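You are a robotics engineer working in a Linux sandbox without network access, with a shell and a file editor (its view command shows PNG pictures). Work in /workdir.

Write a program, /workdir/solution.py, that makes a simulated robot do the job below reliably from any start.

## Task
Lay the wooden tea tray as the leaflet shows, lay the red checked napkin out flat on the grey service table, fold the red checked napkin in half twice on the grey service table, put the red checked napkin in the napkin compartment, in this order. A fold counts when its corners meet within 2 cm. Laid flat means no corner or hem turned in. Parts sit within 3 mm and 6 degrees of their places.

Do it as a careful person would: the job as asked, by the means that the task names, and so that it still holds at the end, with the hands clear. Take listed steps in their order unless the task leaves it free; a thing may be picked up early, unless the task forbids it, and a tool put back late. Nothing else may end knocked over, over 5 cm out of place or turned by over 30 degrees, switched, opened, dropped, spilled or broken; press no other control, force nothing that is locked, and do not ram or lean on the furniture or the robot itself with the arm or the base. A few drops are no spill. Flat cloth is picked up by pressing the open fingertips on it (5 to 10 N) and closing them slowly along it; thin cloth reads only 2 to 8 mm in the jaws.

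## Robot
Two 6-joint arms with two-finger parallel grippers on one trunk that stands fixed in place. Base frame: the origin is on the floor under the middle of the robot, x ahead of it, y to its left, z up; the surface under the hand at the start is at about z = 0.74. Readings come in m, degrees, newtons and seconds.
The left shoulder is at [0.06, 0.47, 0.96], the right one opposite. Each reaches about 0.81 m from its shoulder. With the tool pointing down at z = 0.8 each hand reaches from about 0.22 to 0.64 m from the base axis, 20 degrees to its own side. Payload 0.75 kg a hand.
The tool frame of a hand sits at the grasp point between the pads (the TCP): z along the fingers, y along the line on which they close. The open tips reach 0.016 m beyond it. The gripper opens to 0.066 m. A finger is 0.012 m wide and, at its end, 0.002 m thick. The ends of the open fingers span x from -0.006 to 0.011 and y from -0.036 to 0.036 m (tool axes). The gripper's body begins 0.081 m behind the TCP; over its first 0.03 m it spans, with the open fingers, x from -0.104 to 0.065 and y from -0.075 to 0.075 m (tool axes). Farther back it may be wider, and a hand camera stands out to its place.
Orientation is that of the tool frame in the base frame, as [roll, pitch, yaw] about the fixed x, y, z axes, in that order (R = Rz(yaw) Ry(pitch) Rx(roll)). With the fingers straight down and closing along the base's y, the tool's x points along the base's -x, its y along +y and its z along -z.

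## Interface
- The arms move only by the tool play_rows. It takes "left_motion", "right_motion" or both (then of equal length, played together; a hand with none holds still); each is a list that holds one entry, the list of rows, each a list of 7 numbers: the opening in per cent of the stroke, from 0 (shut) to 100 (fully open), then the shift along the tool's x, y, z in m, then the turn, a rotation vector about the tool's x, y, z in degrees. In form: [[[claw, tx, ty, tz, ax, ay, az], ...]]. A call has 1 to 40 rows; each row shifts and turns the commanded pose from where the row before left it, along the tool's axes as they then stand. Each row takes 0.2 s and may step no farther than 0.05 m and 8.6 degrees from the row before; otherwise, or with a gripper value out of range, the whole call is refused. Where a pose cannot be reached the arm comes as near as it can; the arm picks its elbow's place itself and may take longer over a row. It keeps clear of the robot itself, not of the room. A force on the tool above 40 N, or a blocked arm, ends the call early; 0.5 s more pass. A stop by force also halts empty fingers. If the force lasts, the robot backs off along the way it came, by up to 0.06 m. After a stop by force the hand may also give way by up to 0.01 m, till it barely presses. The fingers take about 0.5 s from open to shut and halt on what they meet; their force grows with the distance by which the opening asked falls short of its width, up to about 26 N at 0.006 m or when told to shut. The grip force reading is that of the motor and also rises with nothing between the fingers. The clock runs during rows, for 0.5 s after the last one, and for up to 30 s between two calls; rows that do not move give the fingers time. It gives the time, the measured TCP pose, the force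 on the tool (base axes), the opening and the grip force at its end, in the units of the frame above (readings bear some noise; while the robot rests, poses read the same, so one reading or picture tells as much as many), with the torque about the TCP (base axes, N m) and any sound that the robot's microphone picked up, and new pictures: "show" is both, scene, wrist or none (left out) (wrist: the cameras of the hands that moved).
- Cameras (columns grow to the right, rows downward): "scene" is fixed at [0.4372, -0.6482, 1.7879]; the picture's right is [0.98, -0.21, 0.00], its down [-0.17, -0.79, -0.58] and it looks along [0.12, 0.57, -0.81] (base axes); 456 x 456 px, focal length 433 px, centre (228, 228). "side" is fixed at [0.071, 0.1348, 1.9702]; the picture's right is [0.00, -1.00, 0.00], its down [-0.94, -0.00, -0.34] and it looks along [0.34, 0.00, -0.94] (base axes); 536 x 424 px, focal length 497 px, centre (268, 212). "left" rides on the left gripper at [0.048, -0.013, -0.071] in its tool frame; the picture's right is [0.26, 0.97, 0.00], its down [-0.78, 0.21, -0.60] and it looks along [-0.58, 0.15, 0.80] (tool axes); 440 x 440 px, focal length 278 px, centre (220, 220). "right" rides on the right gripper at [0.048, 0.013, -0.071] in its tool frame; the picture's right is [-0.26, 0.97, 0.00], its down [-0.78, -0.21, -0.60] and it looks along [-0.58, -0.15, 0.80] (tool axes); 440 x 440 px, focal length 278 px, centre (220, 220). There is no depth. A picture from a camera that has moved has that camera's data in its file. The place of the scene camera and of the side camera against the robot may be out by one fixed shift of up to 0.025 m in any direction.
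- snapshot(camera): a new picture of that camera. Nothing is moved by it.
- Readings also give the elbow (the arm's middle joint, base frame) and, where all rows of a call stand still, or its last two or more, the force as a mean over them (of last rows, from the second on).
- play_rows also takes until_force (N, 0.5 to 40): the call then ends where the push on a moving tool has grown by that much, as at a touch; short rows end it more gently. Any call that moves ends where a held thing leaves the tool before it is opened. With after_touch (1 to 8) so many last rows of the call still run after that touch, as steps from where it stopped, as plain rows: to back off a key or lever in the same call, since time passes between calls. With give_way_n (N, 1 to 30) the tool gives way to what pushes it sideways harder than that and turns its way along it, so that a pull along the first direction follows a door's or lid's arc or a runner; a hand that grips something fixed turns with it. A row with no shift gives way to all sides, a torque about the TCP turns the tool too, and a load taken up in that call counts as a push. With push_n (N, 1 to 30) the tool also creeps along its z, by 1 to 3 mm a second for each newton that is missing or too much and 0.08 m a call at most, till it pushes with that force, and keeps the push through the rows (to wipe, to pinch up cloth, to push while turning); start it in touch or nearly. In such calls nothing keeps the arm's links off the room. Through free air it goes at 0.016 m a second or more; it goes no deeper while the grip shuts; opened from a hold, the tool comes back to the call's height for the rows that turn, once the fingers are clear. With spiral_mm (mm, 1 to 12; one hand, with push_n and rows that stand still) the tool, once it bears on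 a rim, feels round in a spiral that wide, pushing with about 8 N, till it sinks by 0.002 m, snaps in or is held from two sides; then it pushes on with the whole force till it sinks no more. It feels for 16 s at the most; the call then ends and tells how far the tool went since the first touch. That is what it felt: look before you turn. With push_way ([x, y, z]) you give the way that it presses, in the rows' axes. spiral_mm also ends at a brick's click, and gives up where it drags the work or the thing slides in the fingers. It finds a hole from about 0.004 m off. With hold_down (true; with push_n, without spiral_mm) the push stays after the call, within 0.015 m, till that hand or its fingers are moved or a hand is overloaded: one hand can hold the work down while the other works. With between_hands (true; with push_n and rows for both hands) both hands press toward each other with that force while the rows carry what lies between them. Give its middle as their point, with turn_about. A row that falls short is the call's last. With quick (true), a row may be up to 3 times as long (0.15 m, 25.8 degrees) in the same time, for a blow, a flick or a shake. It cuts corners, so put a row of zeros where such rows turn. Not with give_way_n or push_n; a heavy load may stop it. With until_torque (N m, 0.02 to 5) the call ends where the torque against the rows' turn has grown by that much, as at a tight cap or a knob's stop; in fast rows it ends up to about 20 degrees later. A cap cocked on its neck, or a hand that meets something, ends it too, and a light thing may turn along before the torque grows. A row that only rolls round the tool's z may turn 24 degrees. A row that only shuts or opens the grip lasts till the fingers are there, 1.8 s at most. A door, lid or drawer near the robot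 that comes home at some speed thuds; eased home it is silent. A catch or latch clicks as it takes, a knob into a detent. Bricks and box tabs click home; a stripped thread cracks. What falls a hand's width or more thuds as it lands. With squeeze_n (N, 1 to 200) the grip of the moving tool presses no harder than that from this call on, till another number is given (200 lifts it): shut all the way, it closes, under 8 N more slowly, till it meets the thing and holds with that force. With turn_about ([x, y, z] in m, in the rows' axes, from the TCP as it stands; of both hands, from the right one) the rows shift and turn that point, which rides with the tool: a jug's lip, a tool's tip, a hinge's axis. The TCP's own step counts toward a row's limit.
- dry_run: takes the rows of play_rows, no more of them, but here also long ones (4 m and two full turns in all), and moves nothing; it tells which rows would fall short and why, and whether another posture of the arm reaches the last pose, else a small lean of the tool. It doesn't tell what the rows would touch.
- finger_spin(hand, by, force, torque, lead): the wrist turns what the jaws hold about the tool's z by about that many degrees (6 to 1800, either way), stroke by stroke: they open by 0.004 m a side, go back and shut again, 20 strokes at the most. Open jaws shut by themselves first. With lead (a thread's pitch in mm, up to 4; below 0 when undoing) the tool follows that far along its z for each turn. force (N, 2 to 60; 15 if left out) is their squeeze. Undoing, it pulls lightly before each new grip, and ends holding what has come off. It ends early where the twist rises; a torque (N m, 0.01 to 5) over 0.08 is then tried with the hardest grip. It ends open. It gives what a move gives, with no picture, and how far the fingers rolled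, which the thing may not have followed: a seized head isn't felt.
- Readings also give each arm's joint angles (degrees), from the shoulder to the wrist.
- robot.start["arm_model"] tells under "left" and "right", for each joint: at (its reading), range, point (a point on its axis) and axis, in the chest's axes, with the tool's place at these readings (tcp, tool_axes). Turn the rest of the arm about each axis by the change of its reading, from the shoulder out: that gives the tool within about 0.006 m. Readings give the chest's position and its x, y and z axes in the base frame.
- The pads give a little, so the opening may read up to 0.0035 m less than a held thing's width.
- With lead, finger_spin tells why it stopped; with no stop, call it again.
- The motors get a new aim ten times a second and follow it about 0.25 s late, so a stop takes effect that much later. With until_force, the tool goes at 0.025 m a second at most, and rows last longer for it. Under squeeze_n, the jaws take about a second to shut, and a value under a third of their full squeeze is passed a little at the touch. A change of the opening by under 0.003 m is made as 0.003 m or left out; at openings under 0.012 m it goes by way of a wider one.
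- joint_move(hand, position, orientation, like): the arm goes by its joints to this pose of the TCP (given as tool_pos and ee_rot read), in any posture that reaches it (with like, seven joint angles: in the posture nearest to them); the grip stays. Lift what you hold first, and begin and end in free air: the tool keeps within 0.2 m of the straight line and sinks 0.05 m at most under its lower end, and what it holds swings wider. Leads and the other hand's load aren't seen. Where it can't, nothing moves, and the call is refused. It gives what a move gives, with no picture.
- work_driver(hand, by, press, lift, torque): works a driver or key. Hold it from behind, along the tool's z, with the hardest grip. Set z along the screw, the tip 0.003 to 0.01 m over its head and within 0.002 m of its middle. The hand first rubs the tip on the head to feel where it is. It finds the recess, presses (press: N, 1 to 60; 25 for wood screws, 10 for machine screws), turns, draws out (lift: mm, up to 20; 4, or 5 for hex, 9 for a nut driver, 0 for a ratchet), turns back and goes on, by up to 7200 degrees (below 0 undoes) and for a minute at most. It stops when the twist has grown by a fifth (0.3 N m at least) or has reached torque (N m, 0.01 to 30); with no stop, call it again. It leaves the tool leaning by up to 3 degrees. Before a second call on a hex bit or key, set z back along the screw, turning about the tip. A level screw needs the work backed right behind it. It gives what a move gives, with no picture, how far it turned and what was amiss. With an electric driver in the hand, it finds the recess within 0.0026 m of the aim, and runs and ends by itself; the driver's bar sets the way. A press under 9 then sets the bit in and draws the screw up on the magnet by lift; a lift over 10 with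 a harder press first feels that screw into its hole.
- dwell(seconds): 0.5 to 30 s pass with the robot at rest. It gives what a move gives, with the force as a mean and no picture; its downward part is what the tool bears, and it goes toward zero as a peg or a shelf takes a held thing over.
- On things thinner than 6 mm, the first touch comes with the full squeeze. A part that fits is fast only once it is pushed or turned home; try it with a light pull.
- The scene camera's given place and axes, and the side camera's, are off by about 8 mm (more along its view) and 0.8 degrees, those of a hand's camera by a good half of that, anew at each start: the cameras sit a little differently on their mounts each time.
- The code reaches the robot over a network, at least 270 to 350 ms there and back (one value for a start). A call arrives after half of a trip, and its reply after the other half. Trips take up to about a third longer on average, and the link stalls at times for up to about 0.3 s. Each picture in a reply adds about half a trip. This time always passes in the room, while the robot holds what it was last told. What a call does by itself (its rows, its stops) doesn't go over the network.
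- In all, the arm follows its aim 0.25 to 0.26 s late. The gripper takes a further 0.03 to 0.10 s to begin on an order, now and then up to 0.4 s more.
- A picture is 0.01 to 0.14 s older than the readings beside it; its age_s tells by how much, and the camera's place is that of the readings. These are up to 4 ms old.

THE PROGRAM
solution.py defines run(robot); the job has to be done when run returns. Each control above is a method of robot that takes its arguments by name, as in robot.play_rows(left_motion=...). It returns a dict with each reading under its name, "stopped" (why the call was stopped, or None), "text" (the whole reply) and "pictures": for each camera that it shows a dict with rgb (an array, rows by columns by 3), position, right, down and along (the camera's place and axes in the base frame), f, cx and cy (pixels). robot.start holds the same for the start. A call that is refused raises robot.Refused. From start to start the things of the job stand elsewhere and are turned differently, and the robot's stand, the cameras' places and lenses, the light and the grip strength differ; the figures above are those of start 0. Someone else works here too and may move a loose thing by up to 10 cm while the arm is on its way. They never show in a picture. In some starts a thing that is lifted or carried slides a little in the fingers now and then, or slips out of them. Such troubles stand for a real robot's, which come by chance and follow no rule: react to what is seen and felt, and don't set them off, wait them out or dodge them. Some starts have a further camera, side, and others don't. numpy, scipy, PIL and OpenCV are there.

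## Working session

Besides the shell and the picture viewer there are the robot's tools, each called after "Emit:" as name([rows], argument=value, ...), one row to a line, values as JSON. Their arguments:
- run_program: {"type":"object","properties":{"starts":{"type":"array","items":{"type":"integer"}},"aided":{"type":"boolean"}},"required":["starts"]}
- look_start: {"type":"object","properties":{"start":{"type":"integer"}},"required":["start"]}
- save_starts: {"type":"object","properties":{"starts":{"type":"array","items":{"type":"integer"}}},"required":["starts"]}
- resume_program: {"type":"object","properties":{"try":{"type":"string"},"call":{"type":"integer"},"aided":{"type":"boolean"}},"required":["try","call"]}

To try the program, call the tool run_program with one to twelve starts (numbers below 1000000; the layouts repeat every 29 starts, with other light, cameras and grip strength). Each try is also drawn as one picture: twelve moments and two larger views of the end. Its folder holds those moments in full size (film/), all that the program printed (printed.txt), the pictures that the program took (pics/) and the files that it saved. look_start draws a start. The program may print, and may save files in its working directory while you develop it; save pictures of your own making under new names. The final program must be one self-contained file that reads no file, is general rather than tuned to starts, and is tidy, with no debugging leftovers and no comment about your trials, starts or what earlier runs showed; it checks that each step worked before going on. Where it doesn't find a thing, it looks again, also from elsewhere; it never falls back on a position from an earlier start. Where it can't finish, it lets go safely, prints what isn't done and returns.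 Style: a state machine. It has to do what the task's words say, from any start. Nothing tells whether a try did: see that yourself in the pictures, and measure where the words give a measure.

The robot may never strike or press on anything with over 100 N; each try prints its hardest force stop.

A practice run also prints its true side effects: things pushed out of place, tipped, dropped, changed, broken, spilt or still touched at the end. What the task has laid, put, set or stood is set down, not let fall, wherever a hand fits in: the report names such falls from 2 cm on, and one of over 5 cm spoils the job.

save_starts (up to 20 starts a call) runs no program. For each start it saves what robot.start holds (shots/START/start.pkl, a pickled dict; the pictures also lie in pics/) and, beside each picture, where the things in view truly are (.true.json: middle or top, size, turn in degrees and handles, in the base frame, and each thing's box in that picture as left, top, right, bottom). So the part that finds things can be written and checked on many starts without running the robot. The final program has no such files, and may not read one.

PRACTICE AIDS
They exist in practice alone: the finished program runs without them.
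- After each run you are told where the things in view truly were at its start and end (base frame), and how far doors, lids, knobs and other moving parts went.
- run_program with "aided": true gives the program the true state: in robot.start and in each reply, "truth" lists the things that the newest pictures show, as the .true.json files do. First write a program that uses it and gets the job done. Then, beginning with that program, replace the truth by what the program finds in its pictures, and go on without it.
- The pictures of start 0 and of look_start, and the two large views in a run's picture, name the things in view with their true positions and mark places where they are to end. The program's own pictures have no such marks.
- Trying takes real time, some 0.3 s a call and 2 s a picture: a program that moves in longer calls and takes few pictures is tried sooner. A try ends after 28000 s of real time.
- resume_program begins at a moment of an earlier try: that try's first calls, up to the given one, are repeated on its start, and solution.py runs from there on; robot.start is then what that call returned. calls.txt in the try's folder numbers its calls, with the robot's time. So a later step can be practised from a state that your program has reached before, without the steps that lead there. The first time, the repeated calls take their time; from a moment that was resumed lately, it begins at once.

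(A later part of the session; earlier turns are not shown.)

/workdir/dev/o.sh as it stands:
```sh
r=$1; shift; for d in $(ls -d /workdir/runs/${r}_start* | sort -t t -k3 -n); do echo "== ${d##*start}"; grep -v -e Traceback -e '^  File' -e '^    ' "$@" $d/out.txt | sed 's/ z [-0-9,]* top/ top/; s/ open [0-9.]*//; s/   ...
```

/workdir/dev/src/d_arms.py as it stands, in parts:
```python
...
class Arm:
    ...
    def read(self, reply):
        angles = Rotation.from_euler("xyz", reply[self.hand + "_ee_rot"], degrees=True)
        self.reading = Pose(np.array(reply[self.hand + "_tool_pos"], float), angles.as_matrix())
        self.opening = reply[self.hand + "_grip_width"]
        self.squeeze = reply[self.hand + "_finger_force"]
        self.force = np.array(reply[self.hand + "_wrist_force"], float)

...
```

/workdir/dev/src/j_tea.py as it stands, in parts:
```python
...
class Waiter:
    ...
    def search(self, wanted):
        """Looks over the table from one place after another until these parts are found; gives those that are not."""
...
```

```bash
cd /workdir/dev; cat harness.py common.py show.py; head -3 xf.py xg.py xp.py xq.py xt.py; sh o.sh 026 | head -60
```

```text
"""Development only: records every reply of the robot."""
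import pickle, time, sys, traceback, numpy as np, cv2
class Rec:
    def __init__(s,robot):
        s._r=robot; s.truth={}; s.fresh={}; s.start=robot.start; s.Refused=robot.Refused; s.log=[]; s.tag='start'; s.n=0; s.last=robot.start
        s._add('start',{},robot.start,0)
    def _add(s,name,kw,r,dt):
        e={k:v for k,v in r.items() if k!='pictures'}
        e['pictures']={c:dict({k:v for k,v in p.items() if k!='rgb'},png=cv2.imencode('.png',p['rgb'],[cv2.IMWRITE_PNG_COMPRESSION,1])[1]) for c,p in r.get('pictures',{}).items()}
        e.update(call=name,kw=kw,tag=s.tag,real=dt,n=s.n)
        if name=='snapshot':
            for k,v in s.last.items():
                if k not in e: e[k]=v
        else: s.last={k:v for k,v in r.items() if k not in('pictures','truth')}
        if 'truth' in r: s.truth={**s.truth,**{t['name']:t for t in r['truth']}}; s.fresh={t['name']:t for t in r['truth']}
        s.log.append(e)
    def note(s,**kw): s.log[-1].setdefault('notes',{}).update(kw)
    def __getattr__(s,name):
        f=getattr(s._r,name)
        def g(**kw):
            t=time.time(); r=f(**kw); s.n+=1; s._add(name,kw,r,time.time()-t); return r
        return g
    def save(s): pickle.dump(s.log,open('log.pkl','wb'))
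def wrap(fn):
    def run(robot):
        r=Rec(robot); out=sys.stdout; f=open('out.txt','w'); sys.stdout=f; t=time.time()
        try: fn(r)
        except Exception: traceback.print_exc(file=f); traceback.print_exc(file=out)
        finally:
            sys.stdout=out; f.close(); r.save()
            L=open('out.txt').read().strip().split('\n'); print(L[-1][:200],'| real %.0f'%(time.time()-t))
    return run
import pickle, json, glob, os, numpy as np, cv2
from PIL import Image, ImageDraw
def load(s):
    return pickle.load(open(f'/workdir/shots/{s}/start.pkl','rb'))
def truth(s):
    d={}
    for f in glob.glob(f'/workdir/shots/{s}/pics/*.true.json'):
        for t in json.load(open(f))['things']: d[t['name']]=t
    return d
def sheet(ims, cols, path, labels=None, scale=1):
    ims=[np.asarray(i) for i in ims]
    ims=[np.dstack([i]*3) if i.ndim==2 else i for i in ims]
    if scale!=1: ims=[cv2.resize(i,None,fx=scale,fy=scale,interpolation=cv2.INTER_CUBIC if scale>1 else cv2.INTER_AREA) for i in ims]
    h=max(i.shape[0] for i in ims); w=max(i.shape[1] for i in ims)
    rows=(len(ims)+cols-1)//cols
    S=np.zeros((rows*h,cols*w,3),np.uint8)
    for k,i in enumerate(ims):
        r,c=divmod(k,cols); S[r*h:r*h+i.shape[0],c*w:c*w+i.shape[1]]=i
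        if labels: cv2.putText(S,str(labels[k]),(c*w+4,r*h+16),0,0.55,(255,255,0),1,cv2.LINE_AA)
    Image.fromarray(S).save(path)
def proj(p,X):
    d=np.asarray(X,float)-p['position']; z=d@p['along']
    return np.stack([p['cx']+p['f']*(d@p['right'])/z,p['cy']+p['f']*(d@p['down'])/z],-1)
def back(p,uv,z):
    uv=np.asarray(uv,float)
    d=np.asarray(p['along'])+((uv[...,0:1]-p['cx'])*p['right']+(uv[...,1:2]-p['cy'])*p['down'])/p['f']
    return p['position']+d*((z-p['position'][2])/d[...,2:3])
def circ(c,r,z,n=64):
    a=np.linspace(0,2*np.pi,n,endpoint=False); return np.stack([c[0]+r*np.cos(a),c[1]+r*np.sin(a),np.full(n,z)],1)
def crop(im,c,h,k,gain=1.0):
    M=np.array([[k,0,(h-c[0])*k],[0,k,(h-c[1])*k]],float)
    o=cv2.warpAffine(im,M,(int(2*h*k),int(2*h*k)),flags=cv2.INTER_CUBIC)
    return np.clip(o*gain,0,255).astype(np.uint8),(lambda uv:(np.asarray(uv)-c+h)*k)
def dots(im,uv,col=(255,255,0),r=1):
    for u in np.asarray(uv).reshape(-1,2):
        if np.all(np.abs(u)<1e4): cv2.circle(im,(int(round(u[0]*16)),int(round(u[1]*16))),r*16,col,-1,cv2.LINE_AA,4)
def ortho(p,x0,x1,y0,y1,z,res=0.001):
    """rows: x falling, columns: y falling (as the robot sees it)"""
    X,Y=np.meshgrid(np.arange(x1,x0,-res),np.arange(y1,y0,-res),indexing='ij')
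    uv=proj(p,np.stack([X,Y,np.full_like(X,z)],-1)).astype(np.float32)
    return cv2.remap(p['rgb'],uv[...,0]-0.5,uv[...,1]-0.5,cv2.INTER_CUBIC)
def readlog(path):
    path=sorted(glob.glob(path if path.startswith('/') else '/workdir/runs/'+path))[-1]
    L=pickle.load(open(path+'/log.pkl','rb'))
    for e in L:
        for p in e['pictures'].values(): p['rgb']=cv2.imdecode(p.pop('png'),1)
    return L
np.set_printoptions(precision=4,suppress=True,linewidth=200)
from scipy.spatial.transform import Rotation as _Rot
def views(L,lib,h):
    """calibrated views of a log: [(entry, View, tool)]"""
    Pose,View=lib['Pose'],lib['View']
    tool=lambda e:Pose(np.array(e[h+'_tool_pos']),_Rot.from_euler('xyz',e[h+'_ee_rot'],degrees=True).as_matrix())
    es=[e for e in L if h in e['pictures']]
    best=None
    for e in [e for e in es if e[h+'_grip_width']>.0655][:4]:
        m=tool(e).inverse()@View(e['pictures'][h]).camera; m.R=_Rot.from_matrix(m.R).as_matrix()
        r=lib['locate_camera'](e['pictures'][h],m,0.066)
        if best is None or r[1]>best[1]: best=r
    out=[]
    for e in es:
        v=View(e['pictures'][h],tool(e)@best[0]); lib['hide_fingers'](v,tool(e),e[h+'_grip_width']); out.append((e,v,tool(e)))
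    return out
def truths(L):
    T={}
    for e in L:
        for t in e.get('truth',[]): T[t['name']]=t
        e['T']=dict(T)
    for e in L: e['T']={**T,**e['T']}
def draw(v,pts,k=1,gain=1.3,c=None,h=220,mask=False):
    im=v.rgb.copy()
    if mask: im[...,2]=np.where(v.clear<.5,np.maximum(im[...,2],90),im[...,2])
    im,T=crop(im,np.array([220,220]) if c is None else c,h,k,gain)
    for P,col in zip(pts,[(255,255,0),(0,255,255),(255,0,255),(0,255,0)]*5): dots(im,T(v.project(P)),col)
    return im
def scatter(x,y,c=None,w=260,h=220,title=''):
    im=np.full((h,w,3),255,np.uint8); x=np.asarray(x,float); y=np.asarray(y,float); c=np.zeros(len(x),int) if c is None else np.asarray(c,int)
    x0,x1,y0,y1=x.min(),x.max(),y.min(),y.max(); U=lambda a:10+(a-x0)/(x1-x0+1e-12)*(w-20); V=lambda b:h-16-(b-y0)/(y1-y0+1e-12)*(h-36)
    cv2.line(im,(0,int(V(0))),(w,int(V(0))),(200,200,200)); cv2.line(im,(int(np.clip(U(0),-9,w+9)),0),(int(np.clip(U(0),-9,w+9)),h),(200,200,200))
    for a,b,k in zip(x,y,c): cv2.circle(im,(int(U(a)),int(V(b))),1,[(220,0,0),(0,0,220),(0,160,0),(200,0,200),(0,0,0)][k%5],-1)
    cv2.putText(im,'%s y %.3g..%.3g'%(title,y0,y1),(2,12),0,.4,(0,0,0)); cv2.putText(im,'x %.3g..%.3g'%(x0,x1),(2,h-3),0,.4,(0,0,0)); cv2.rectangle(im,(0,0),(w-1,h-1),(0,0,0))
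    return im
def rig_of(L,lib):
    class R_: pass
    r=R_(); r.start=L[0]
    if 'left' not in L[0]['pictures'] or 'right' not in L[0]['pictures']:
        r.start=dict(L[0],pictures={h:next(e for e in L if h in e['pictures'])['pictures'][h] for h in('left','right')})
    rig=lib['Rig'](r); ns=[e['notes'] for e in L if 'cal' in e.get('notes',{})]
    if ns:
        for h in ('left','right'): a=rig[h]; a.offsets,a.shift,p,R=ns[-1]['cal'][h]; a.mount=lib['Pose'](p,R)
        rig.tray=lib['Pose'](*ns[-1]['tray'])
    return rig
"""show.py RUN cam tag1,tag2 starts... : sheet of snapshots"""
import sys
from common import *
run,cam,tags=sys.argv[1:4]; ims=[]; lab=[]; tags=tags.split(',')
for s in sys.argv[4:]:
    L=readlog(f'{run}_start{s}')
    for t in tags:
        c=cam
        if ':' in t: c,t=t.split(':')
        k=-1
        if '#' in t: t,k=t.split('#'); k=int(k)
        es=[e for e in L if e['tag']==t and c in e['pictures']]
        if not es: ims.append(np.zeros((10,10,3),np.uint8)); lab.append(''); continue
        p=es[min(k,len(es)-1)]['pictures'][c]
        if c=='side': im=ortho(p,.17,.66,-.19,.39,.745,.0018)
        elif c=='scene':
            u=proj(p,[.42,.07,.8]); d=np.linalg.norm(p['position']-[.42,.07,.8]); h=p['f']*.27/d; im=crop(p['rgb'],u,h,150/h)[0]
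        else: im=cv2.resize(p['rgb'],(300,300),interpolation=cv2.INTER_AREA)
        ims.append(np.clip(im*(110/max(im.mean(),40))**.7,0,255).astype(np.uint8)); lab.append(f'{s} {t}')
sheet(ims,len(tags) if len(tags)>2 else 4 if len(tags)==2 else 5,'/workdir/view/a.png',lab)
==> xf.py <==
"""the flip, second go"""
from xq import *
from xt import transit

==> xg.py <==
"""the flip, third go: scoops with short tails"""
from xf import *
def holdp(h,pt,f,lean,roll):

==> xp.py <==
"""cloth experiments"""
from lib import *
import os,sys,glob,pickle

==> xq.py <==
"""cloth experiments, second set"""
from xp import *
SPH=np.array([[0,y,-.095,.024] for y in(-.052,-.026,0,.026,.052)]+[[-.045,0,-.105,.025],[-.078,0,-.1,.03],[.048,0,-.078,.022],[0,0,-.135,.035],[0,0,-.17,.03],[0,0,-.2,.035],[0,.025,-.055,.022],[0,-.025,-.055,.022],[0,0,-.02,.02]])

==> xt.py <==
"""tea set with truth, and the flip"""
from xq import *
NAMES={POT:'small steel teapot',INFUSER:'tea infuser',LID:'teapot lid',CUP:'clay cup'}
== 8
bias (0, 0) roll 5 pin 0.034 tray [ 0.387 -0.305 0.74 ]
 F1 geo -1 2 land 0,-1 seen 0,-1 w 23 20
F1 done 0-3 -4,7 1-2 -5,7 top 15 w 224 220
 F2 strip 15 leans (4, 18) geo -1 2 land -1,1 seen 2,1 along 1,2 shut -4,1 w 34 23
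hang 0-3 -2,-7 1-2 12,-14 2-3 10,15 max 28 top 168 w 29 23
F2 lay0 0-3 -5,-11 1-2 -5,-11 2-3 14,9 max 28 top 32 w 30 23
F2 done 0-3 -4,-11 1-2 -5,-9 2-3 14,8 max 26 top 28 w 660 660
 spine 83
C shut 0-3 -4,-11 1-2 -5,-9 2-3 14,7 max 25 top 44 w 660 100
 take lean -12 ['1'] w 100 96
C lift 0-3 -3,-12 1-2 -5,-10 2-3 13,8 max 26 top 54 w 660 96
C turn 0-3 -3,-12 1-2 -9,-9 2-3 13,6 max 24 top 89 w 660 94
C low 0-3 -2,-13 1-2 -13,-7 2-3 13,6 max 24 top 65 w 660 94
C done 0-3 -2,-13 1-2 -13,-8 2-3 13,6 max 24 top 41 w 660 655
 in box 8,1 t 269
== 9
bias (0, -0.003) roll 5 pin 0.034 tray [ 0.437 -0.254 0.74 ]
 F1 geo 0 3 land 1,0 seen 1,0 w 24 24
F1 done 0-3 -5,6 1-2 -1,7 top 16 w 220 224
 F2 strip 16 leans (4, 18) geo 0 2 land 1,2 seen 2,-3 along 1,0 shut 1,2 w 16 36
hang 0-3 0,-7 1-2 9,-9 2-3 18,20 max 34 top 175 w 16 36
F2 lay0 0-3 -8,-15 1-2 -1,-8 2-3 2,4 max 21 top 30 w 16 36
F2 done 0-3 -8,-15 1-2 0,-8 2-3 3,4 max 22 top 34 w 656 656
 spine 84
C shut 0-3 -8,-16 1-2 -2,-4 2-3 1,6 max 24 top 25 w 656 44
 take lean -18 ['1'] w 44 40
C lift 0-3 -7,-16 1-2 -4,-4 2-3 0,6 max 23 top 31 w 656 40
C turn 0-3 -11,-13 1-2 -8,0 2-3 2,6 max 23 top 65 w 656 40
C low 0-3 -6,-8 1-2 -10,0 2-3 3,13 max 25 top 41 w 656 40
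C done 0-3 -6,-8 1-2 -8,-1 2-3 3,13 max 25 top 41 w 656 656
 in box 10,11 t 269
== 15
bias (-0.002, -0.003) roll 5 pin 0.034 tray [ 0.437 -0.256 0.74 ]
 F1 geo 0 2 land 0,-1 seen 0,0 w 22 22
F1 done 0-3 -5,6 1-2 -1,6 top 16 w 224 224
 F2 strip 16 leans (4, 18) geo -3 1 land -1,2 seen -1,-2 along 0,1 shut -2,2 w 22 29
hang 0-3 0,5 1-2 3,-9 2-3 25,26 max 36 top 178 w 22 29
F2 lay0 0-3 -15,-4 1-2 -1,-5 2-3 9,17 max 32 top 35 w 22 29
F2 done 0-3 -14,-4 1-2 -5,-5 2-3 7,12 max 26 top 38 w 659 659
 spine 95
C shut 0-3 -14,-3 1-2 -2,-3 2-3 11,12 max 29 top 38 w 659 38
 take lean -16 ['1'] w 38 19
C lift 0-3 -15,-4 1-2 -3,-4 2-3 11,13 max 31 top 52 w 659 19
C turn 0-3 -16,-1 1-2 -4,-3 2-3 13,10 max 31 top 76 w 659 19
C low 0-3 -17,-5 1-2 -13,-3 2-3 15,14 max 38 top 60 w 659 19
C done 0-3 -18,-5 1-2 -13,-3 2-3 15,14 max 39 top 35 w 659 659
 in box 16,17 t 269
== 17
bias (0, 0) roll 30 pin 0.034 tray [ 0.439 -0.253 0.74 ]
 F1 geo -2 -1 land 1,-1 seen 1,-1 w 14 22
F1 done 0-3 -5,5 1-2 -2,7 top 15 w 224 224
 F2 strip 15 leans (6, 16) geo -2 4 land -1,-1 seen 1,0 along 1,-2 shut -2,2 w 17 22
hang 0-3 -15,10 1-2 0,12 2-3 23,12 max 41 top 178 w 17 22
F2 lay0 0-3 -65,7 1-2 -15,84 2-3 -120,-41 max 142 top 80 w 17 22
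 ! F2 lay0 16 ['left hand n: row 10 (row 10: joint 6 at its end (1 is at the shoulder); sho']
F2 done 0-3 -59,6 1-2 11,89 2-3 -149,-50 max 157 top 57 w 661 661
 spine hidden
 spine 75
C shut 0-3 -50,19 1-2 13,95 2-3 -128,-39 max 134 top 57 w 661 39
```

```bash
cd /workdir/dev; cat > tang.py <<'E'
"""tang.py RUN tags : corner positions, tangential (and radial) relative to corner 3, mm"""
import sys,glob,re,numpy as np
run=sys.argv[1]; tags=sys.argv[2].split(',')
for d in sorted(glob.glob(f'/workdir/runs/{run}_start*'),key=lambda s:int(s.split('start')[1])):
    out=[]; T=open(d+'/out.txt').read().split('\n')
    for l in T:
        for t in tags:
            m=re.match(t+r'\S*\s+0-3 (\S+)\s+1-2 (\S+)\s+2-3 (\S+)\s+max (\d+)',l)
            if m:
                a,b,c=[np.array(x.split(','),float) for x in m.groups()[:3]]; P=np.array([a,c,b+c])
                out.append('%s t%4d%4d%4d r%4d%4d%4d m%3s'%(l[:7].ljust(7),*np.round(P@[.707,.707]),*np.round(P@[.707,-.707]),m.group(4)))
    w=[re.search(r'w (\d+ \d+)',l).group(1) for l in T if l.startswith('  F2 strip')]
    print(d.split('start')[1].rjust(3),w[:1],' | '.join(out))
E
for r in 023 025 026; do echo $r; python3 tang.py $r "hang,F2 done,C done"; done; python3 show.py 026 right "F2 off,take#0,C done" 8 9 15 37
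```

```text
023
  8 [] hang    t  -6  28  28 r   6  -4  -1 m 34 | F2 done t -15   1   2 r   6   3   8 m 17 | hang    t   8 -66 -54 r -25  49  40 m116
  9 [] hang    t   5  34  20 r -11  -4  -7 m 44 | F2 done t  15  41  23 r   5   7   4 m 42 | hang    t  -6 -13 -12 r -27  55  -5 m 87 | hang    t -35 -10   3 r  24 -59   4 m 89 | C done  t -30  47  21 r  24  -6  38 m 86
 15 [] hang    t  -8  25  28 r  10   0  -4 m 46 | F2 done t -12  33  30 r   9  12   8 m 45 | hang    t  15 -66 -66 r -16  25   5 m 91 | hang    t  -6  81  64 r  29 -17  -7 m100 | C done  t -15  86  79 r  26 -48 -21 m125
 17 [] hang    t  40  16  31 r -49  18  -1 m 73 | F2 done t  45  -6  11 r -57  13 -13 m 87 | hang    t  25 -14  -2 r  -8   8 -56 m 67
 21 [] 
 25 [] hang    t -13  23  36 r  -8  12  -2 m 49 | F2 done t -13  -1  19 r   4   5  -8 m 34 | hang    t  -8 -23 -57 r -69  28   5 m103 | hang    t  58  82  86 r   8  20  42 m110 | C done  t  19  88 104 r -28  30  69 m129
 37 [] hang    t -15   6   5 r  11  12  13 m 21 | F2 done t -16  -3  -2 r  11   8  12 m 19 | hang    t  22  -6 -11 r -13   8   2 m 41 | hang    t -20  18   3 r  -4 -17  -3 m 41 | C done  t -37  12  30 r  20 -25  21 m 70
 38 [] hang    t  22  11  43 r -21  25  -5 m 51 | F2 done t  25 -14  13 r -24  -6 -23 m 44 | hang    t  20  -6  -5 r   3   6   5 m 31 | hang    t  -8   1  12 r   8  -7   9 m101 | C done  t  -1  41  96 r  21  44  93 m134
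 44 [] hang    t  -6   1   6 r  10   4   1 m 14 | F2 done t -16   0  -1 r   4   6   4 m 16 | hang    t  16  -8  -5 r  -4   4   1 m 26 | hang    t  -6  40  33 r  -2 -14 -15 m 68 | C done  t   9  47  73 r -29  -7  19 m 80
 46 [] hang    t -12   5  32 r -23  -6  -9 m 46 | F2 done t  -1  -4  11 r -10  16   8 m 26 | hang    t  25 -23 -23 r   1 -21 -23 m 71 | hang    t  -1  18  19 r  35  35  37 m 49 | C done  t -57  17  23 r  24  47  47 m 84
 50 [] hang    t -12  -2  -4 r   2   6  10 m 12 | F2 done t  -9  -6  -5 r   4   8  11 m 12 | hang    t   1 -57 -39 r -23 -23 -37 m103 | hang    t  -6  21  12 r -20   6   6 m 96 | C done  t -24  37  75 r -18  62  88 m144
 54 [] hang    t  -9   7  29 r -35  27  -2 m 64 | F2 done t  11 -16  18 r -23  21  -2 m 51 | hang    t  22 -54 -39 r -57 -77-108 m130 | hang    t -46   1   2 r  23  59  69 m 93 | C done  t -34  21  55 r  25  74  96 m115
025
  8 ['18 42'] hang    t  -1  21  16 r   0  -4   6 m 22 | F2 done t -15   8  -1 r   1  -4  -1 m 24
  9 ['20 24'] hang    t -32  35 -30 r 118  73 141 m144 | F2 done t -45  93 -52 r  90  20  97 m164 | C done  t-119  19-119 r  86  -1  81 m168
 15 ['16 22'] hang    t -30 103 -10 r 141  45 150 m164 | F2 done t -64 117 -62 r 103 -21 100 m220 | C done  t-173   9-174 r  91 -23  86 m216
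 17 ['17 39'] hang    t  -1  23  24 r   0   7   7 m 28 | F2 done t -13   4   1 r   2   1  -2 m 17 | C done  t -14   8   1 r  -1  -2 -13 m 22
 21 ['16 0'] 
 25 ['39 15'] hang    t -30  49 -19 r 107  61 117 m120 | F2 done t -50  81 -43 r  94  42  95 m141
 37 ['16 32'] hang    t  -4  11  10 r   3  11  18 m 26 | F2 done t -14   9  30 r -21   4  -8 m 46 | C done  t -13  11  28 r -13  -7 -42 m 51
 38 ['17 16'] hang    t -66  60 -53 r 148  83 135 m163 | F2 done t-127 -15-126 r  40 110  44 m134
 44 ['16 22'] hang    t -56 129 -39 r 134  33 139 m210 | F2 done t-104 103 -97 r  12  88  19 m220
 46 ['17 39'] hang    t  -1  21  24 r   1   8  23 m 35 | F2 done t -18  -2  -3 r -79   4 -13 m 84 | C done  t -71  -2 -47 r -58  -1 -30 m 91
 50 ['16 0'] 
 54 ['18 34'] hang    t -13  19  12 r -10  -1   5 m 35 | F2 done t  -4  -2 -64 r -24  63  14 m 88
026
  8 ['34 23'] hang    t  -6  18  16 r   4  -4  15 m 28 | F2 done t -11  16   6 r   5   4   7 m 26 | C done  t -11  13  -1 r   8   5   1 m 24
  9 ['16 36'] hang    t  -5  27  27 r   5  -1  11 m 34 | F2 done t -16   5  -1 r   5  -1   5 m 22 | C done  t -10  11   5 r   1  -7 -12 m 25
 15 ['22 29'] hang    t   4  36  32 r  -4  -1   8 m 36 | F2 done t -13  13   6 r  -7  -4  -4 m 26 | C done  t -16  21   9 r  -9   1  -6 m 39
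 17 ['17 22'] hang    t  -4  25  33 r -18   8  -1 m 41 | F2 done t -37-141 -70 r -46 -70-125 m157 | C done  t 103  72 121 r  74  -3  49 m131
 21 ['16 35'] hang    t  -1  25  24 r   1   6   8 m 26 | F2 done t -33 -62 -57 r -26 -43-108 m122 | C done  t  72-119  72 r  -1-183 -59 m264
 25 ['18 27'] hang    t  -1  25  11 r   0  19  22 m 43 | F2 done t -28   6 -59 r -30 -52-149 m160 | C done  t  74 -27  57 r   2 -71 -91 m126
 37 ['16 38'] hang    t  -4   4  12 r   4  30  32 m 35 | F2 done t -14 -17 -24 r   8  31  25 m 35 | C done  t -11 -15 -22 r  12  26  19 m 30
 38 ['17 48'] hang    t  -2  19  27 r   1   5  18 m 35 | F2 done t -14   4   0 r   0   3   3 m 19 | C done  t -18  10  -2 r  -1  -7 -21 m 29
 44 ['16 30'] hang    t  -5  30  19 r   5   3  18 m 35 | F2 done t -24   0  -9 r   8   7  13 m 25 | C done  t -16   6 -10 r   5  -3  -6 m 24
 46 ['16 33'] hang    t  -7   7   6 r  10   4  13 m 17 | F2 done t -20  -1 -35 r -24  14 -78 m 98 | C done  t  81 -19 -49 r  37   4 -90 m183
 50 ['16 22'] hang    t   1  32  29 r  -3  15  21 m 40 | F2 done t -22 -27 -82 r -25 -65-110 m137 | C done  t 117 -83  93 r  79-106  12 m277
 54 ['18 31'] hang    t  -6  18  20 r   4  -1   8 m 28 | F2 done t -13   8   8 r  -4   1 -13 m 25 | C done  t  -4   4   0 r   1  -2 -21 m 23
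```

View /workdir/view/a.png

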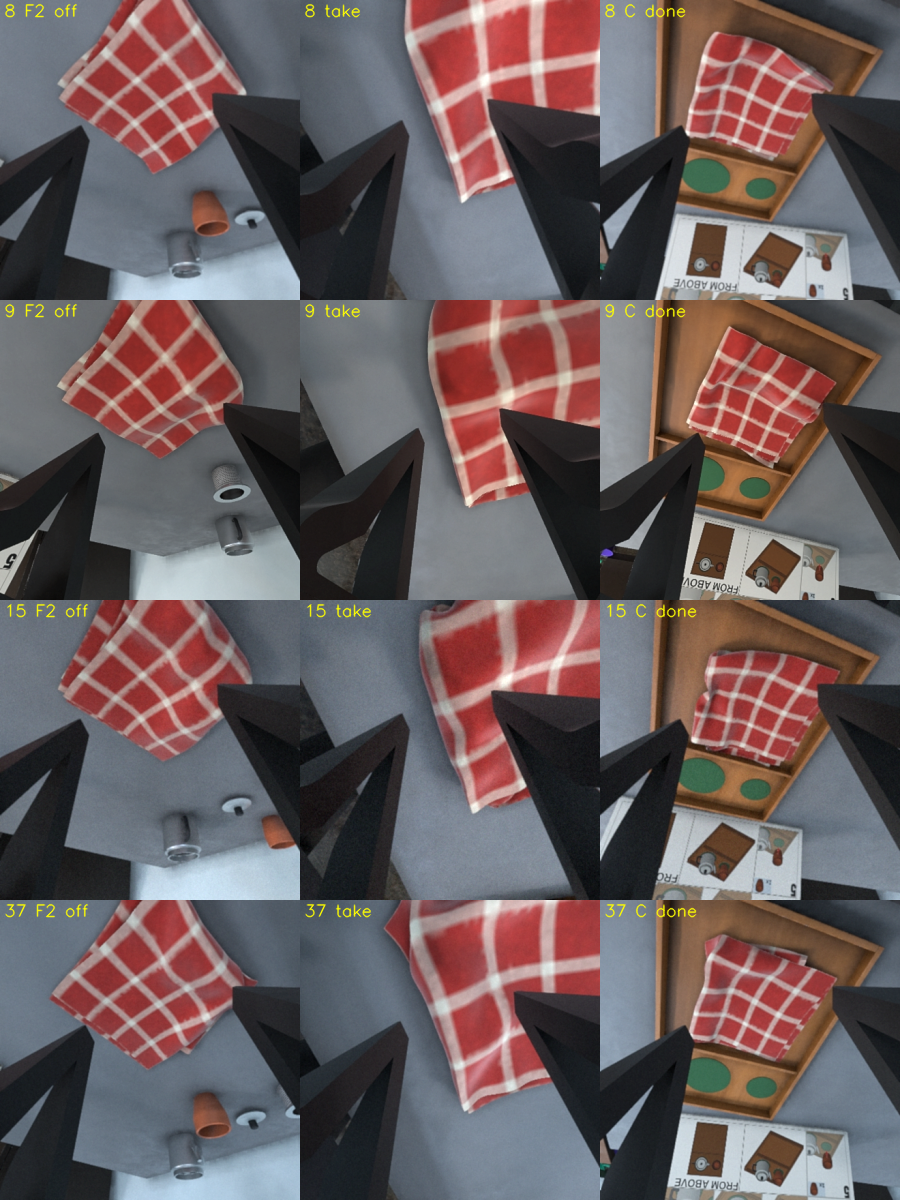

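```bash
cd /workdir/runs; for d in 023_start{8,37,44,50} 025_start{8,17} 026_start{8,9,15,38,44,54}; do echo == $d; grep -E '^(  F2|hang|F2 lay|F2 done)' $d/out.txt | head -5 | cut -c1-130| sed 's/  */ /g; s/open.*//'; done
```

```text
== 023_start8
 F2 near -12 strip 15 far 156 leans (0, 14) b -0.9
hang 0-3 0,-8 1-2 2,-2 2-3 17,22 max 34 z 23,25,23,22 top 185 
F2 lay0 0-3 -3,-12 1-2 2,-2 2-3 6,-11 max 15 z 1,4,3,2 top 24 
F2 lay1 0-3 -5,-15 1-2 3,-4 2-3 3,-1 max 16 z 1,4,3,2 top 23 
F2 done 0-3 -6,-15 1-2 4,-3 2-3 3,-1 max 17 z 1,4,2,1 top 23 
== 023_start37
 F2 near -7 strip 12 far 157 leans (0, 16) b -1.4
hang 0-3 -3,-18 1-2 0,-2 2-3 13,-4 max 21 z 13,15,11,12 top 178 
F2 lay0 0-3 -4,-19 1-2 1,-5 2-3 7,-12 max 19 z 1,2,1,1 top 33 
F2 lay1 0-3 -4,-18 1-2 4,-2 2-3 4,-8 max 18 z 1,3,2,1 top 27 
F2 done 0-3 -4,-19 1-2 3,-2 2-3 4,-8 max 19 z 1,3,2,1 top 21 
== 023_start44
 F2 near -9 strip 14 far 154 leans (4, 18) b 0.9
hang 0-3 3,-11 1-2 2,5 2-3 3,-2 max 14 z 21,21,17,18 top 180 
F2 lay0 0-3 -5,-15 1-2 -1,2 2-3 5,-14 max 16 z 1,3,2,2 top 29 
F2 lay1 0-3 -7,-15 1-2 -3,2 2-3 5,-4 max 17 z 1,4,3,2 top 26 
F2 done 0-3 -8,-14 1-2 -2,1 2-3 4,-4 max 16 z 1,4,3,2 top 23 
== 023_start50
 F2 near -8 strip 12 far 156 leans (4, 16) b -0.5
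hang 0-3 -7,-10 1-2 1,-4 2-3 3,-6 max 12 z 20,23,21,21 top 181 
F2 lay0 0-3 -6,-15 1-2 5,-2 2-3 2,-15 max 18 z 1,2,1,2 top 27 
F2 lay1 0-3 -5,-9 1-2 2,-1 2-3 1,-10 max 12 z 1,3,2,1 top 27 
F2 done 0-3 -4,-9 1-2 3,-1 2-3 1,-10 max 12 z 1,3,2,1 top 19 
== 025_start8
 F2 strip 16 leans (4, 16) geo -2 1 land -2,3 1,1 seen 3,-1 along 2,1 shut 0,1 w 18 42
hang 0-3 -1,-1 1-2 4,-10 2-3 12,17 max 22 z 5,14,6,5 top 176 
F2 lay0 0-3 -10,-11 1-2 -4,-10 2-3 3,10 max 25 z 1,3,2,1 top 28 
F2 done 0-3 -10,-11 1-2 -4,-9 2-3 3,9 max 24 z 1,3,2,1 top 30 
== 025_start17
 F2 strip 15 leans (4, 18) geo -1 4 land 1,0 seen 1,0 along -3,1 shut 1,0 w 17 39
hang 0-3 -1,-1 1-2 1,1 2-3 21,11 max 28 z 10,18,11,10 top 180 
F2 lay0 0-3 -7,-11 1-2 -4,0 2-3 4,2 max 17 z 1,4,2,1 top 30 
F2 done 0-3 -8,-11 1-2 -4,0 2-3 3,2 max 17 z 1,4,2,1 top 24 
== 026_start8
 F2 strip 15 leans (4, 18) geo -1 2 land -1,1 seen 2,1 along 1,2 shut -4,1 w 34 23
hang 0-3 -2,-7 1-2 12,-14 2-3 10,15 max 28 z 3,15,4,7 top 168 
F2 lay0 0-3 -5,-11 1-2 -5,-11 2-3 14,9 max 28 z 1,1,1,1 top 32 
F2 done 0-3 -4,-11 1-2 -5,-9 2-3 14,8 max 26 z 1,1,1,1 top 28 
== 026_start9
 F2 strip 16 leans (4, 18) geo 0 2 land 1,2 seen 2,-3 along 1,0 shut 1,2 w 16 36
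hang 0-3 0,-7 1-2 9,-9 2-3 18,20 max 34 z 11,22,13,11 top 175 
F2 lay0 0-3 -8,-15 1-2 -1,-8 2-3 2,4 max 21 z 1,3,2,1 top 30 
F2 done 0-3 -8,-15 1-2 0,-8 2-3 3,4 max 22 z 1,3,2,1 top 34 
== 026_start15
 F2 strip 16 leans (4, 18) geo -3 1 land -1,2 seen -1,-2 along 0,1 shut -2,2 w 22 29
hang 0-3 0,5 1-2 3,-9 2-3 25,26 max 36 z 7,22,11,8 top 178 
F2 lay0 0-3 -15,-4 1-2 -1,-5 2-3 9,17 max 32 z 1,2,1,1 top 35 
F2 done 0-3 -14,-4 1-2 -5,-5 2-3 7,12 max 26 z 1,3,1,1 top 38 
== 026_start38
 F2 strip 14 leans (6, 18) geo -2 3 land 0,1 seen 1,-1 along -2,1 shut 0,1 w 17 48
hang 0-3 -1,-2 1-2 15,-4 2-3 17,10 max 35 z 10,20,9,10 top 172 
F2 lay0 0-3 -10,-10 1-2 -4,-3 2-3 5,1 max 19 z 1,3,1,1 top 32 
F2 done 0-3 -10,-10 1-2 -3,-3 2-3 5,1 max 19 z 1,3,1,1 top 26 
== 026_start44
 F2 strip 8 leans (4, 18) geo -3 2 land -3,0 1,3 seen 0,-3 along 0,1 shut -2,2 w 16 30
hang 0-3 0,-7 1-2 3,-18 2-3 23,19 max 35 z 5,25,11,8 top 174 
F2 lay0 0-3 -11,-23 1-2 -2,-12 2-3 5,-5 max 25 z 1,1,1,1 top 33 
F2 done 0-3 -11,-23 1-2 -2,-11 2-3 5,-5 max 25 z 1,2,1,1 top 26 
== 026_start54
 F2 strip 15 leans (4, 18) geo -6 -1 land 0,1 seen 0,-4 along 1,1 shut -1,3 w 18 31
hang 0-3 -1,-7 1-2 8,-6 2-3 12,14 max 28 z 9,19,12,9 top 170 
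F2 lay0 0-3 -8,-12 1-2 -8,6 2-3 4,7 max 27 z 1,11,3,1 top 46 
F2 done 0-3 -12,-7 1-2 -9,10 2-3 6,5 max 25 z 1,10,2,1 top 46 
```

```bash
cd /workdir/runs; for d in 023_start*; do echo == $d; grep -E '^(F1 done|  F2|  grab|hang|F2 done)' $d/out.txt | sed -n 2,6p | cut -c1-130| sed 's/  */ /g; s/open.*//'; done; cd ../dev; cat t_p2.py; python3 show.py 023 right "pinch2#0,pinch2#-1,scene:hang,scene:F2 done" 8 44 50 37
```

```text
== 023_start15
F1 done 0-3 -11,3 1-2 0,4 z 1,2,1,1 top 15 
 F2 near -12 strip 14 far 156 leans (2, 18) b -1.0
 grab land 2,1,1 -3,1,5 shut 2,2 -5,2 w 35 29 len 147
hang 0-3 1,-13 1-2 -1,4 2-3 18,18 max 46 z 28,2,1,28 top 173 
F2 done 0-3 -2,-15 1-2 -5,1 2-3 32,15 max 45 z 1,2,1,1 top 22 
== 023_start17
F1 done 0-3 29,16 1-2 21,19 z 1,2,1,1 top 21 
 F2 near -36 strip 25 far 147 leans (-2, 12) b -3.2
 grab land -1,0,1 2,0,-1 shut 0,0 2,0 w 17 17 len 167
hang 0-3 -7,63 1-2 -3,24 2-3 24,-1 max 73 z 12,39,28,26 top 187 
F2 done 0-3 -9,72 1-2 -7,31 2-3 5,-14 max 87 z 1,3,1,1 top 34 
== 023_start21
F1 done 0-3 -12,5 1-2 -4,5 z 1,1,1,1 top 16 
 F2 near -8 strip 9 far 157 leans (2, 16) b -1.2
 grab land -1,0,0 1,0,-3 shut 1,-1 1,2 w 0 16 len 146
== 023_start25
F1 done 0-3 -10,5 1-2 -1,5 z 1,2,1,1 top 15 
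 F2 near -12 strip 14 far 153 leans (4, 18) b -1.2
 grab land 0,0,2 -1,0,2 shut 1,0 -4,1 w 21 24 len 143
hang 0-3 -15,-3 1-2 -1,19 2-3 25,8 max 49 z 14,11,12,13 top 171 
F2 done 0-3 -6,-12 1-2 5,23 2-3 3,-4 max 34 z 1,3,3,2 top 33 
== 023_start37
F1 done 0-3 -11,4 1-2 -1,4 z 1,2,1,1 top 14 
 F2 near -7 strip 12 far 157 leans (0, 16) b -1.4
 grab land 0,0,3 -2,0,4 shut 1,0 -3,1 w 26 38 len 150
hang 0-3 -3,-18 1-2 0,-2 2-3 13,-4 max 21 z 13,15,11,12 top 178 
F2 done 0-3 -4,-19 1-2 3,-2 2-3 4,-8 max 19 z 1,3,2,1 top 21 
== 023_start38
F1 done 0-3 7,-6 1-2 40,-8 z 2,1,1,1 top 26 
 F2 near -20 strip 25 far 155 leans (-2, 22) b -4.5
 grab land 0,-1,0 0,1,5 shut -1,-1 1,2 w 30 109 len 152
hang 0-3 1,30 1-2 1,44 2-3 26,-10 max 51 z 7,26,27,12 top 179 
F2 done 0-3 1,35 1-2 7,31 2-3 -14,-6 max 44 z 1,4,2,1 top 36 
== 023_start44
F1 done 0-3 -7,6 1-2 -3,6 z 1,2,1,1 top 14 
 F2 near -9 strip 14 far 154 leans (4, 18) b 0.9
 grab land 2,1,2 -3,0,5 shut 4,0 -5,1 w 16 37 len 141
hang 0-3 3,-11 1-2 2,5 2-3 3,-2 max 14 z 21,21,17,18 top 180 
F2 done 0-3 -8,-14 1-2 -2,1 2-3 4,-4 max 16 z 1,4,3,2 top 23 
== 023_start46
F1 done 0-3 11,4 1-2 8,4 z 1,2,1,1 top 17 
 F2 near -18 strip 25 far 142 leans (2, 18) b 1.9
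 grab land 2,0,3 -5,2,-1 shut 5,-1 -2,3 w 16 22 len 142
hang 0-3 -25,8 1-2 17,21 2-3 -1,8 max 46 z 15,15,15,16 top 179 
F2 done 0-3 -8,6 1-2 4,16 2-3 9,-14 max 26 z 1,3,1,1 top 35 
== 023_start50
F1 done 0-3 -9,4 1-2 -3,4 z 1,2,1,1 top 13 
 F2 near -8 strip 12 far 156 leans (4, 16) b -0.5
 grab land 1,2,2 -1,1,-3 shut 2,2 -1,4 w 28 32 len 145
hang 0-3 -7,-10 1-2 1,-4 2-3 3,-6 max 12 z 20,23,21,21 top 181 
F2 done 0-3 -4,-9 1-2 3,-1 2-3 1,-10 max 12 z 1,3,2,1 top 19 
== 023_start54
F1 done 0-3 -10,-5 1-2 22,-4 z 1,1,1,1 top 23 
 F2 near -18 strip 24 far 150 leans (4, 18) b 0.2
 grab land 0,1,3 -3,0,1 shut 1,1 -4,1 w 21 21 len 145
hang 0-3 -31,18 1-2 -5,36 2-3 24,-14 max 64 z 23,17,25,24 top 184 
F2 done 0-3 -9,24 1-2 8,40 2-3 3,-26 max 51 z 0,2,1,1 top 29 
== 023_start8
F1 done 0-3 -8,5 1-2 -2,5 z 1,2,1,1 top 14 
 F2 near -12 strip 15 far 156 leans (0, 14) b -0.9
 grab land 0,2,5 -2,3,4 shut 0,2 -3,4 w 20 27 len 152
hang 0-3 0,-8 1-2 2,-2 2-3 17,22 max 34 z 23,25,23,22 top 185 
F2 done 0-3 -6,-15 1-2 4,-3 2-3 3,-1 max 17 z 1,4,2,1 top 23 
== 023_start9
F1 done 0-3 11,13 1-2 -3,14 z 1,2,1,1 top 14 
 F2 near -21 strip 20 far 145 leans (2, 20) b -3.8
 grab land 0,0,0 -1,1,5 shut 3,0 -1,2 w 16 32 len 144
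hang 0-3 -4,11 1-2 -12,-8 2-3 21,27 max 44 z 12,16,1,29 top 179 
F2 done 0-3 14,7 1-2 -15,-10 2-3 34,24 max 42 z 1,2,1,1 top 25 
import sys
from common import *
ims=[];lab=[]
for s in sys.argv[3:]:
    L=readlog(f'{sys.argv[1]}_start{s}'); h=sys.argv[2]
    es=[e for e in L if e['tag'] in('pinch2','hang','F2 up') and h in e['pictures']][:4]
    for k in range(4):
        if k>=len(es): ims.append(np.zeros((10,10,3),np.uint8)); lab.append(''); continue
        im=es[k]['pictures'][h]['rgb']; im=crop(im,np.array([220,200]),150,1.25)[0]; ims.append(np.clip(im*(110/im.mean())**.7,0,255).astype(np.uint8)); lab.append(f'{s} w{es[k][h+"_grip_width"]*1000:.0f}')
sheet(ims,4,'/workdir/view/a.png',lab)
```

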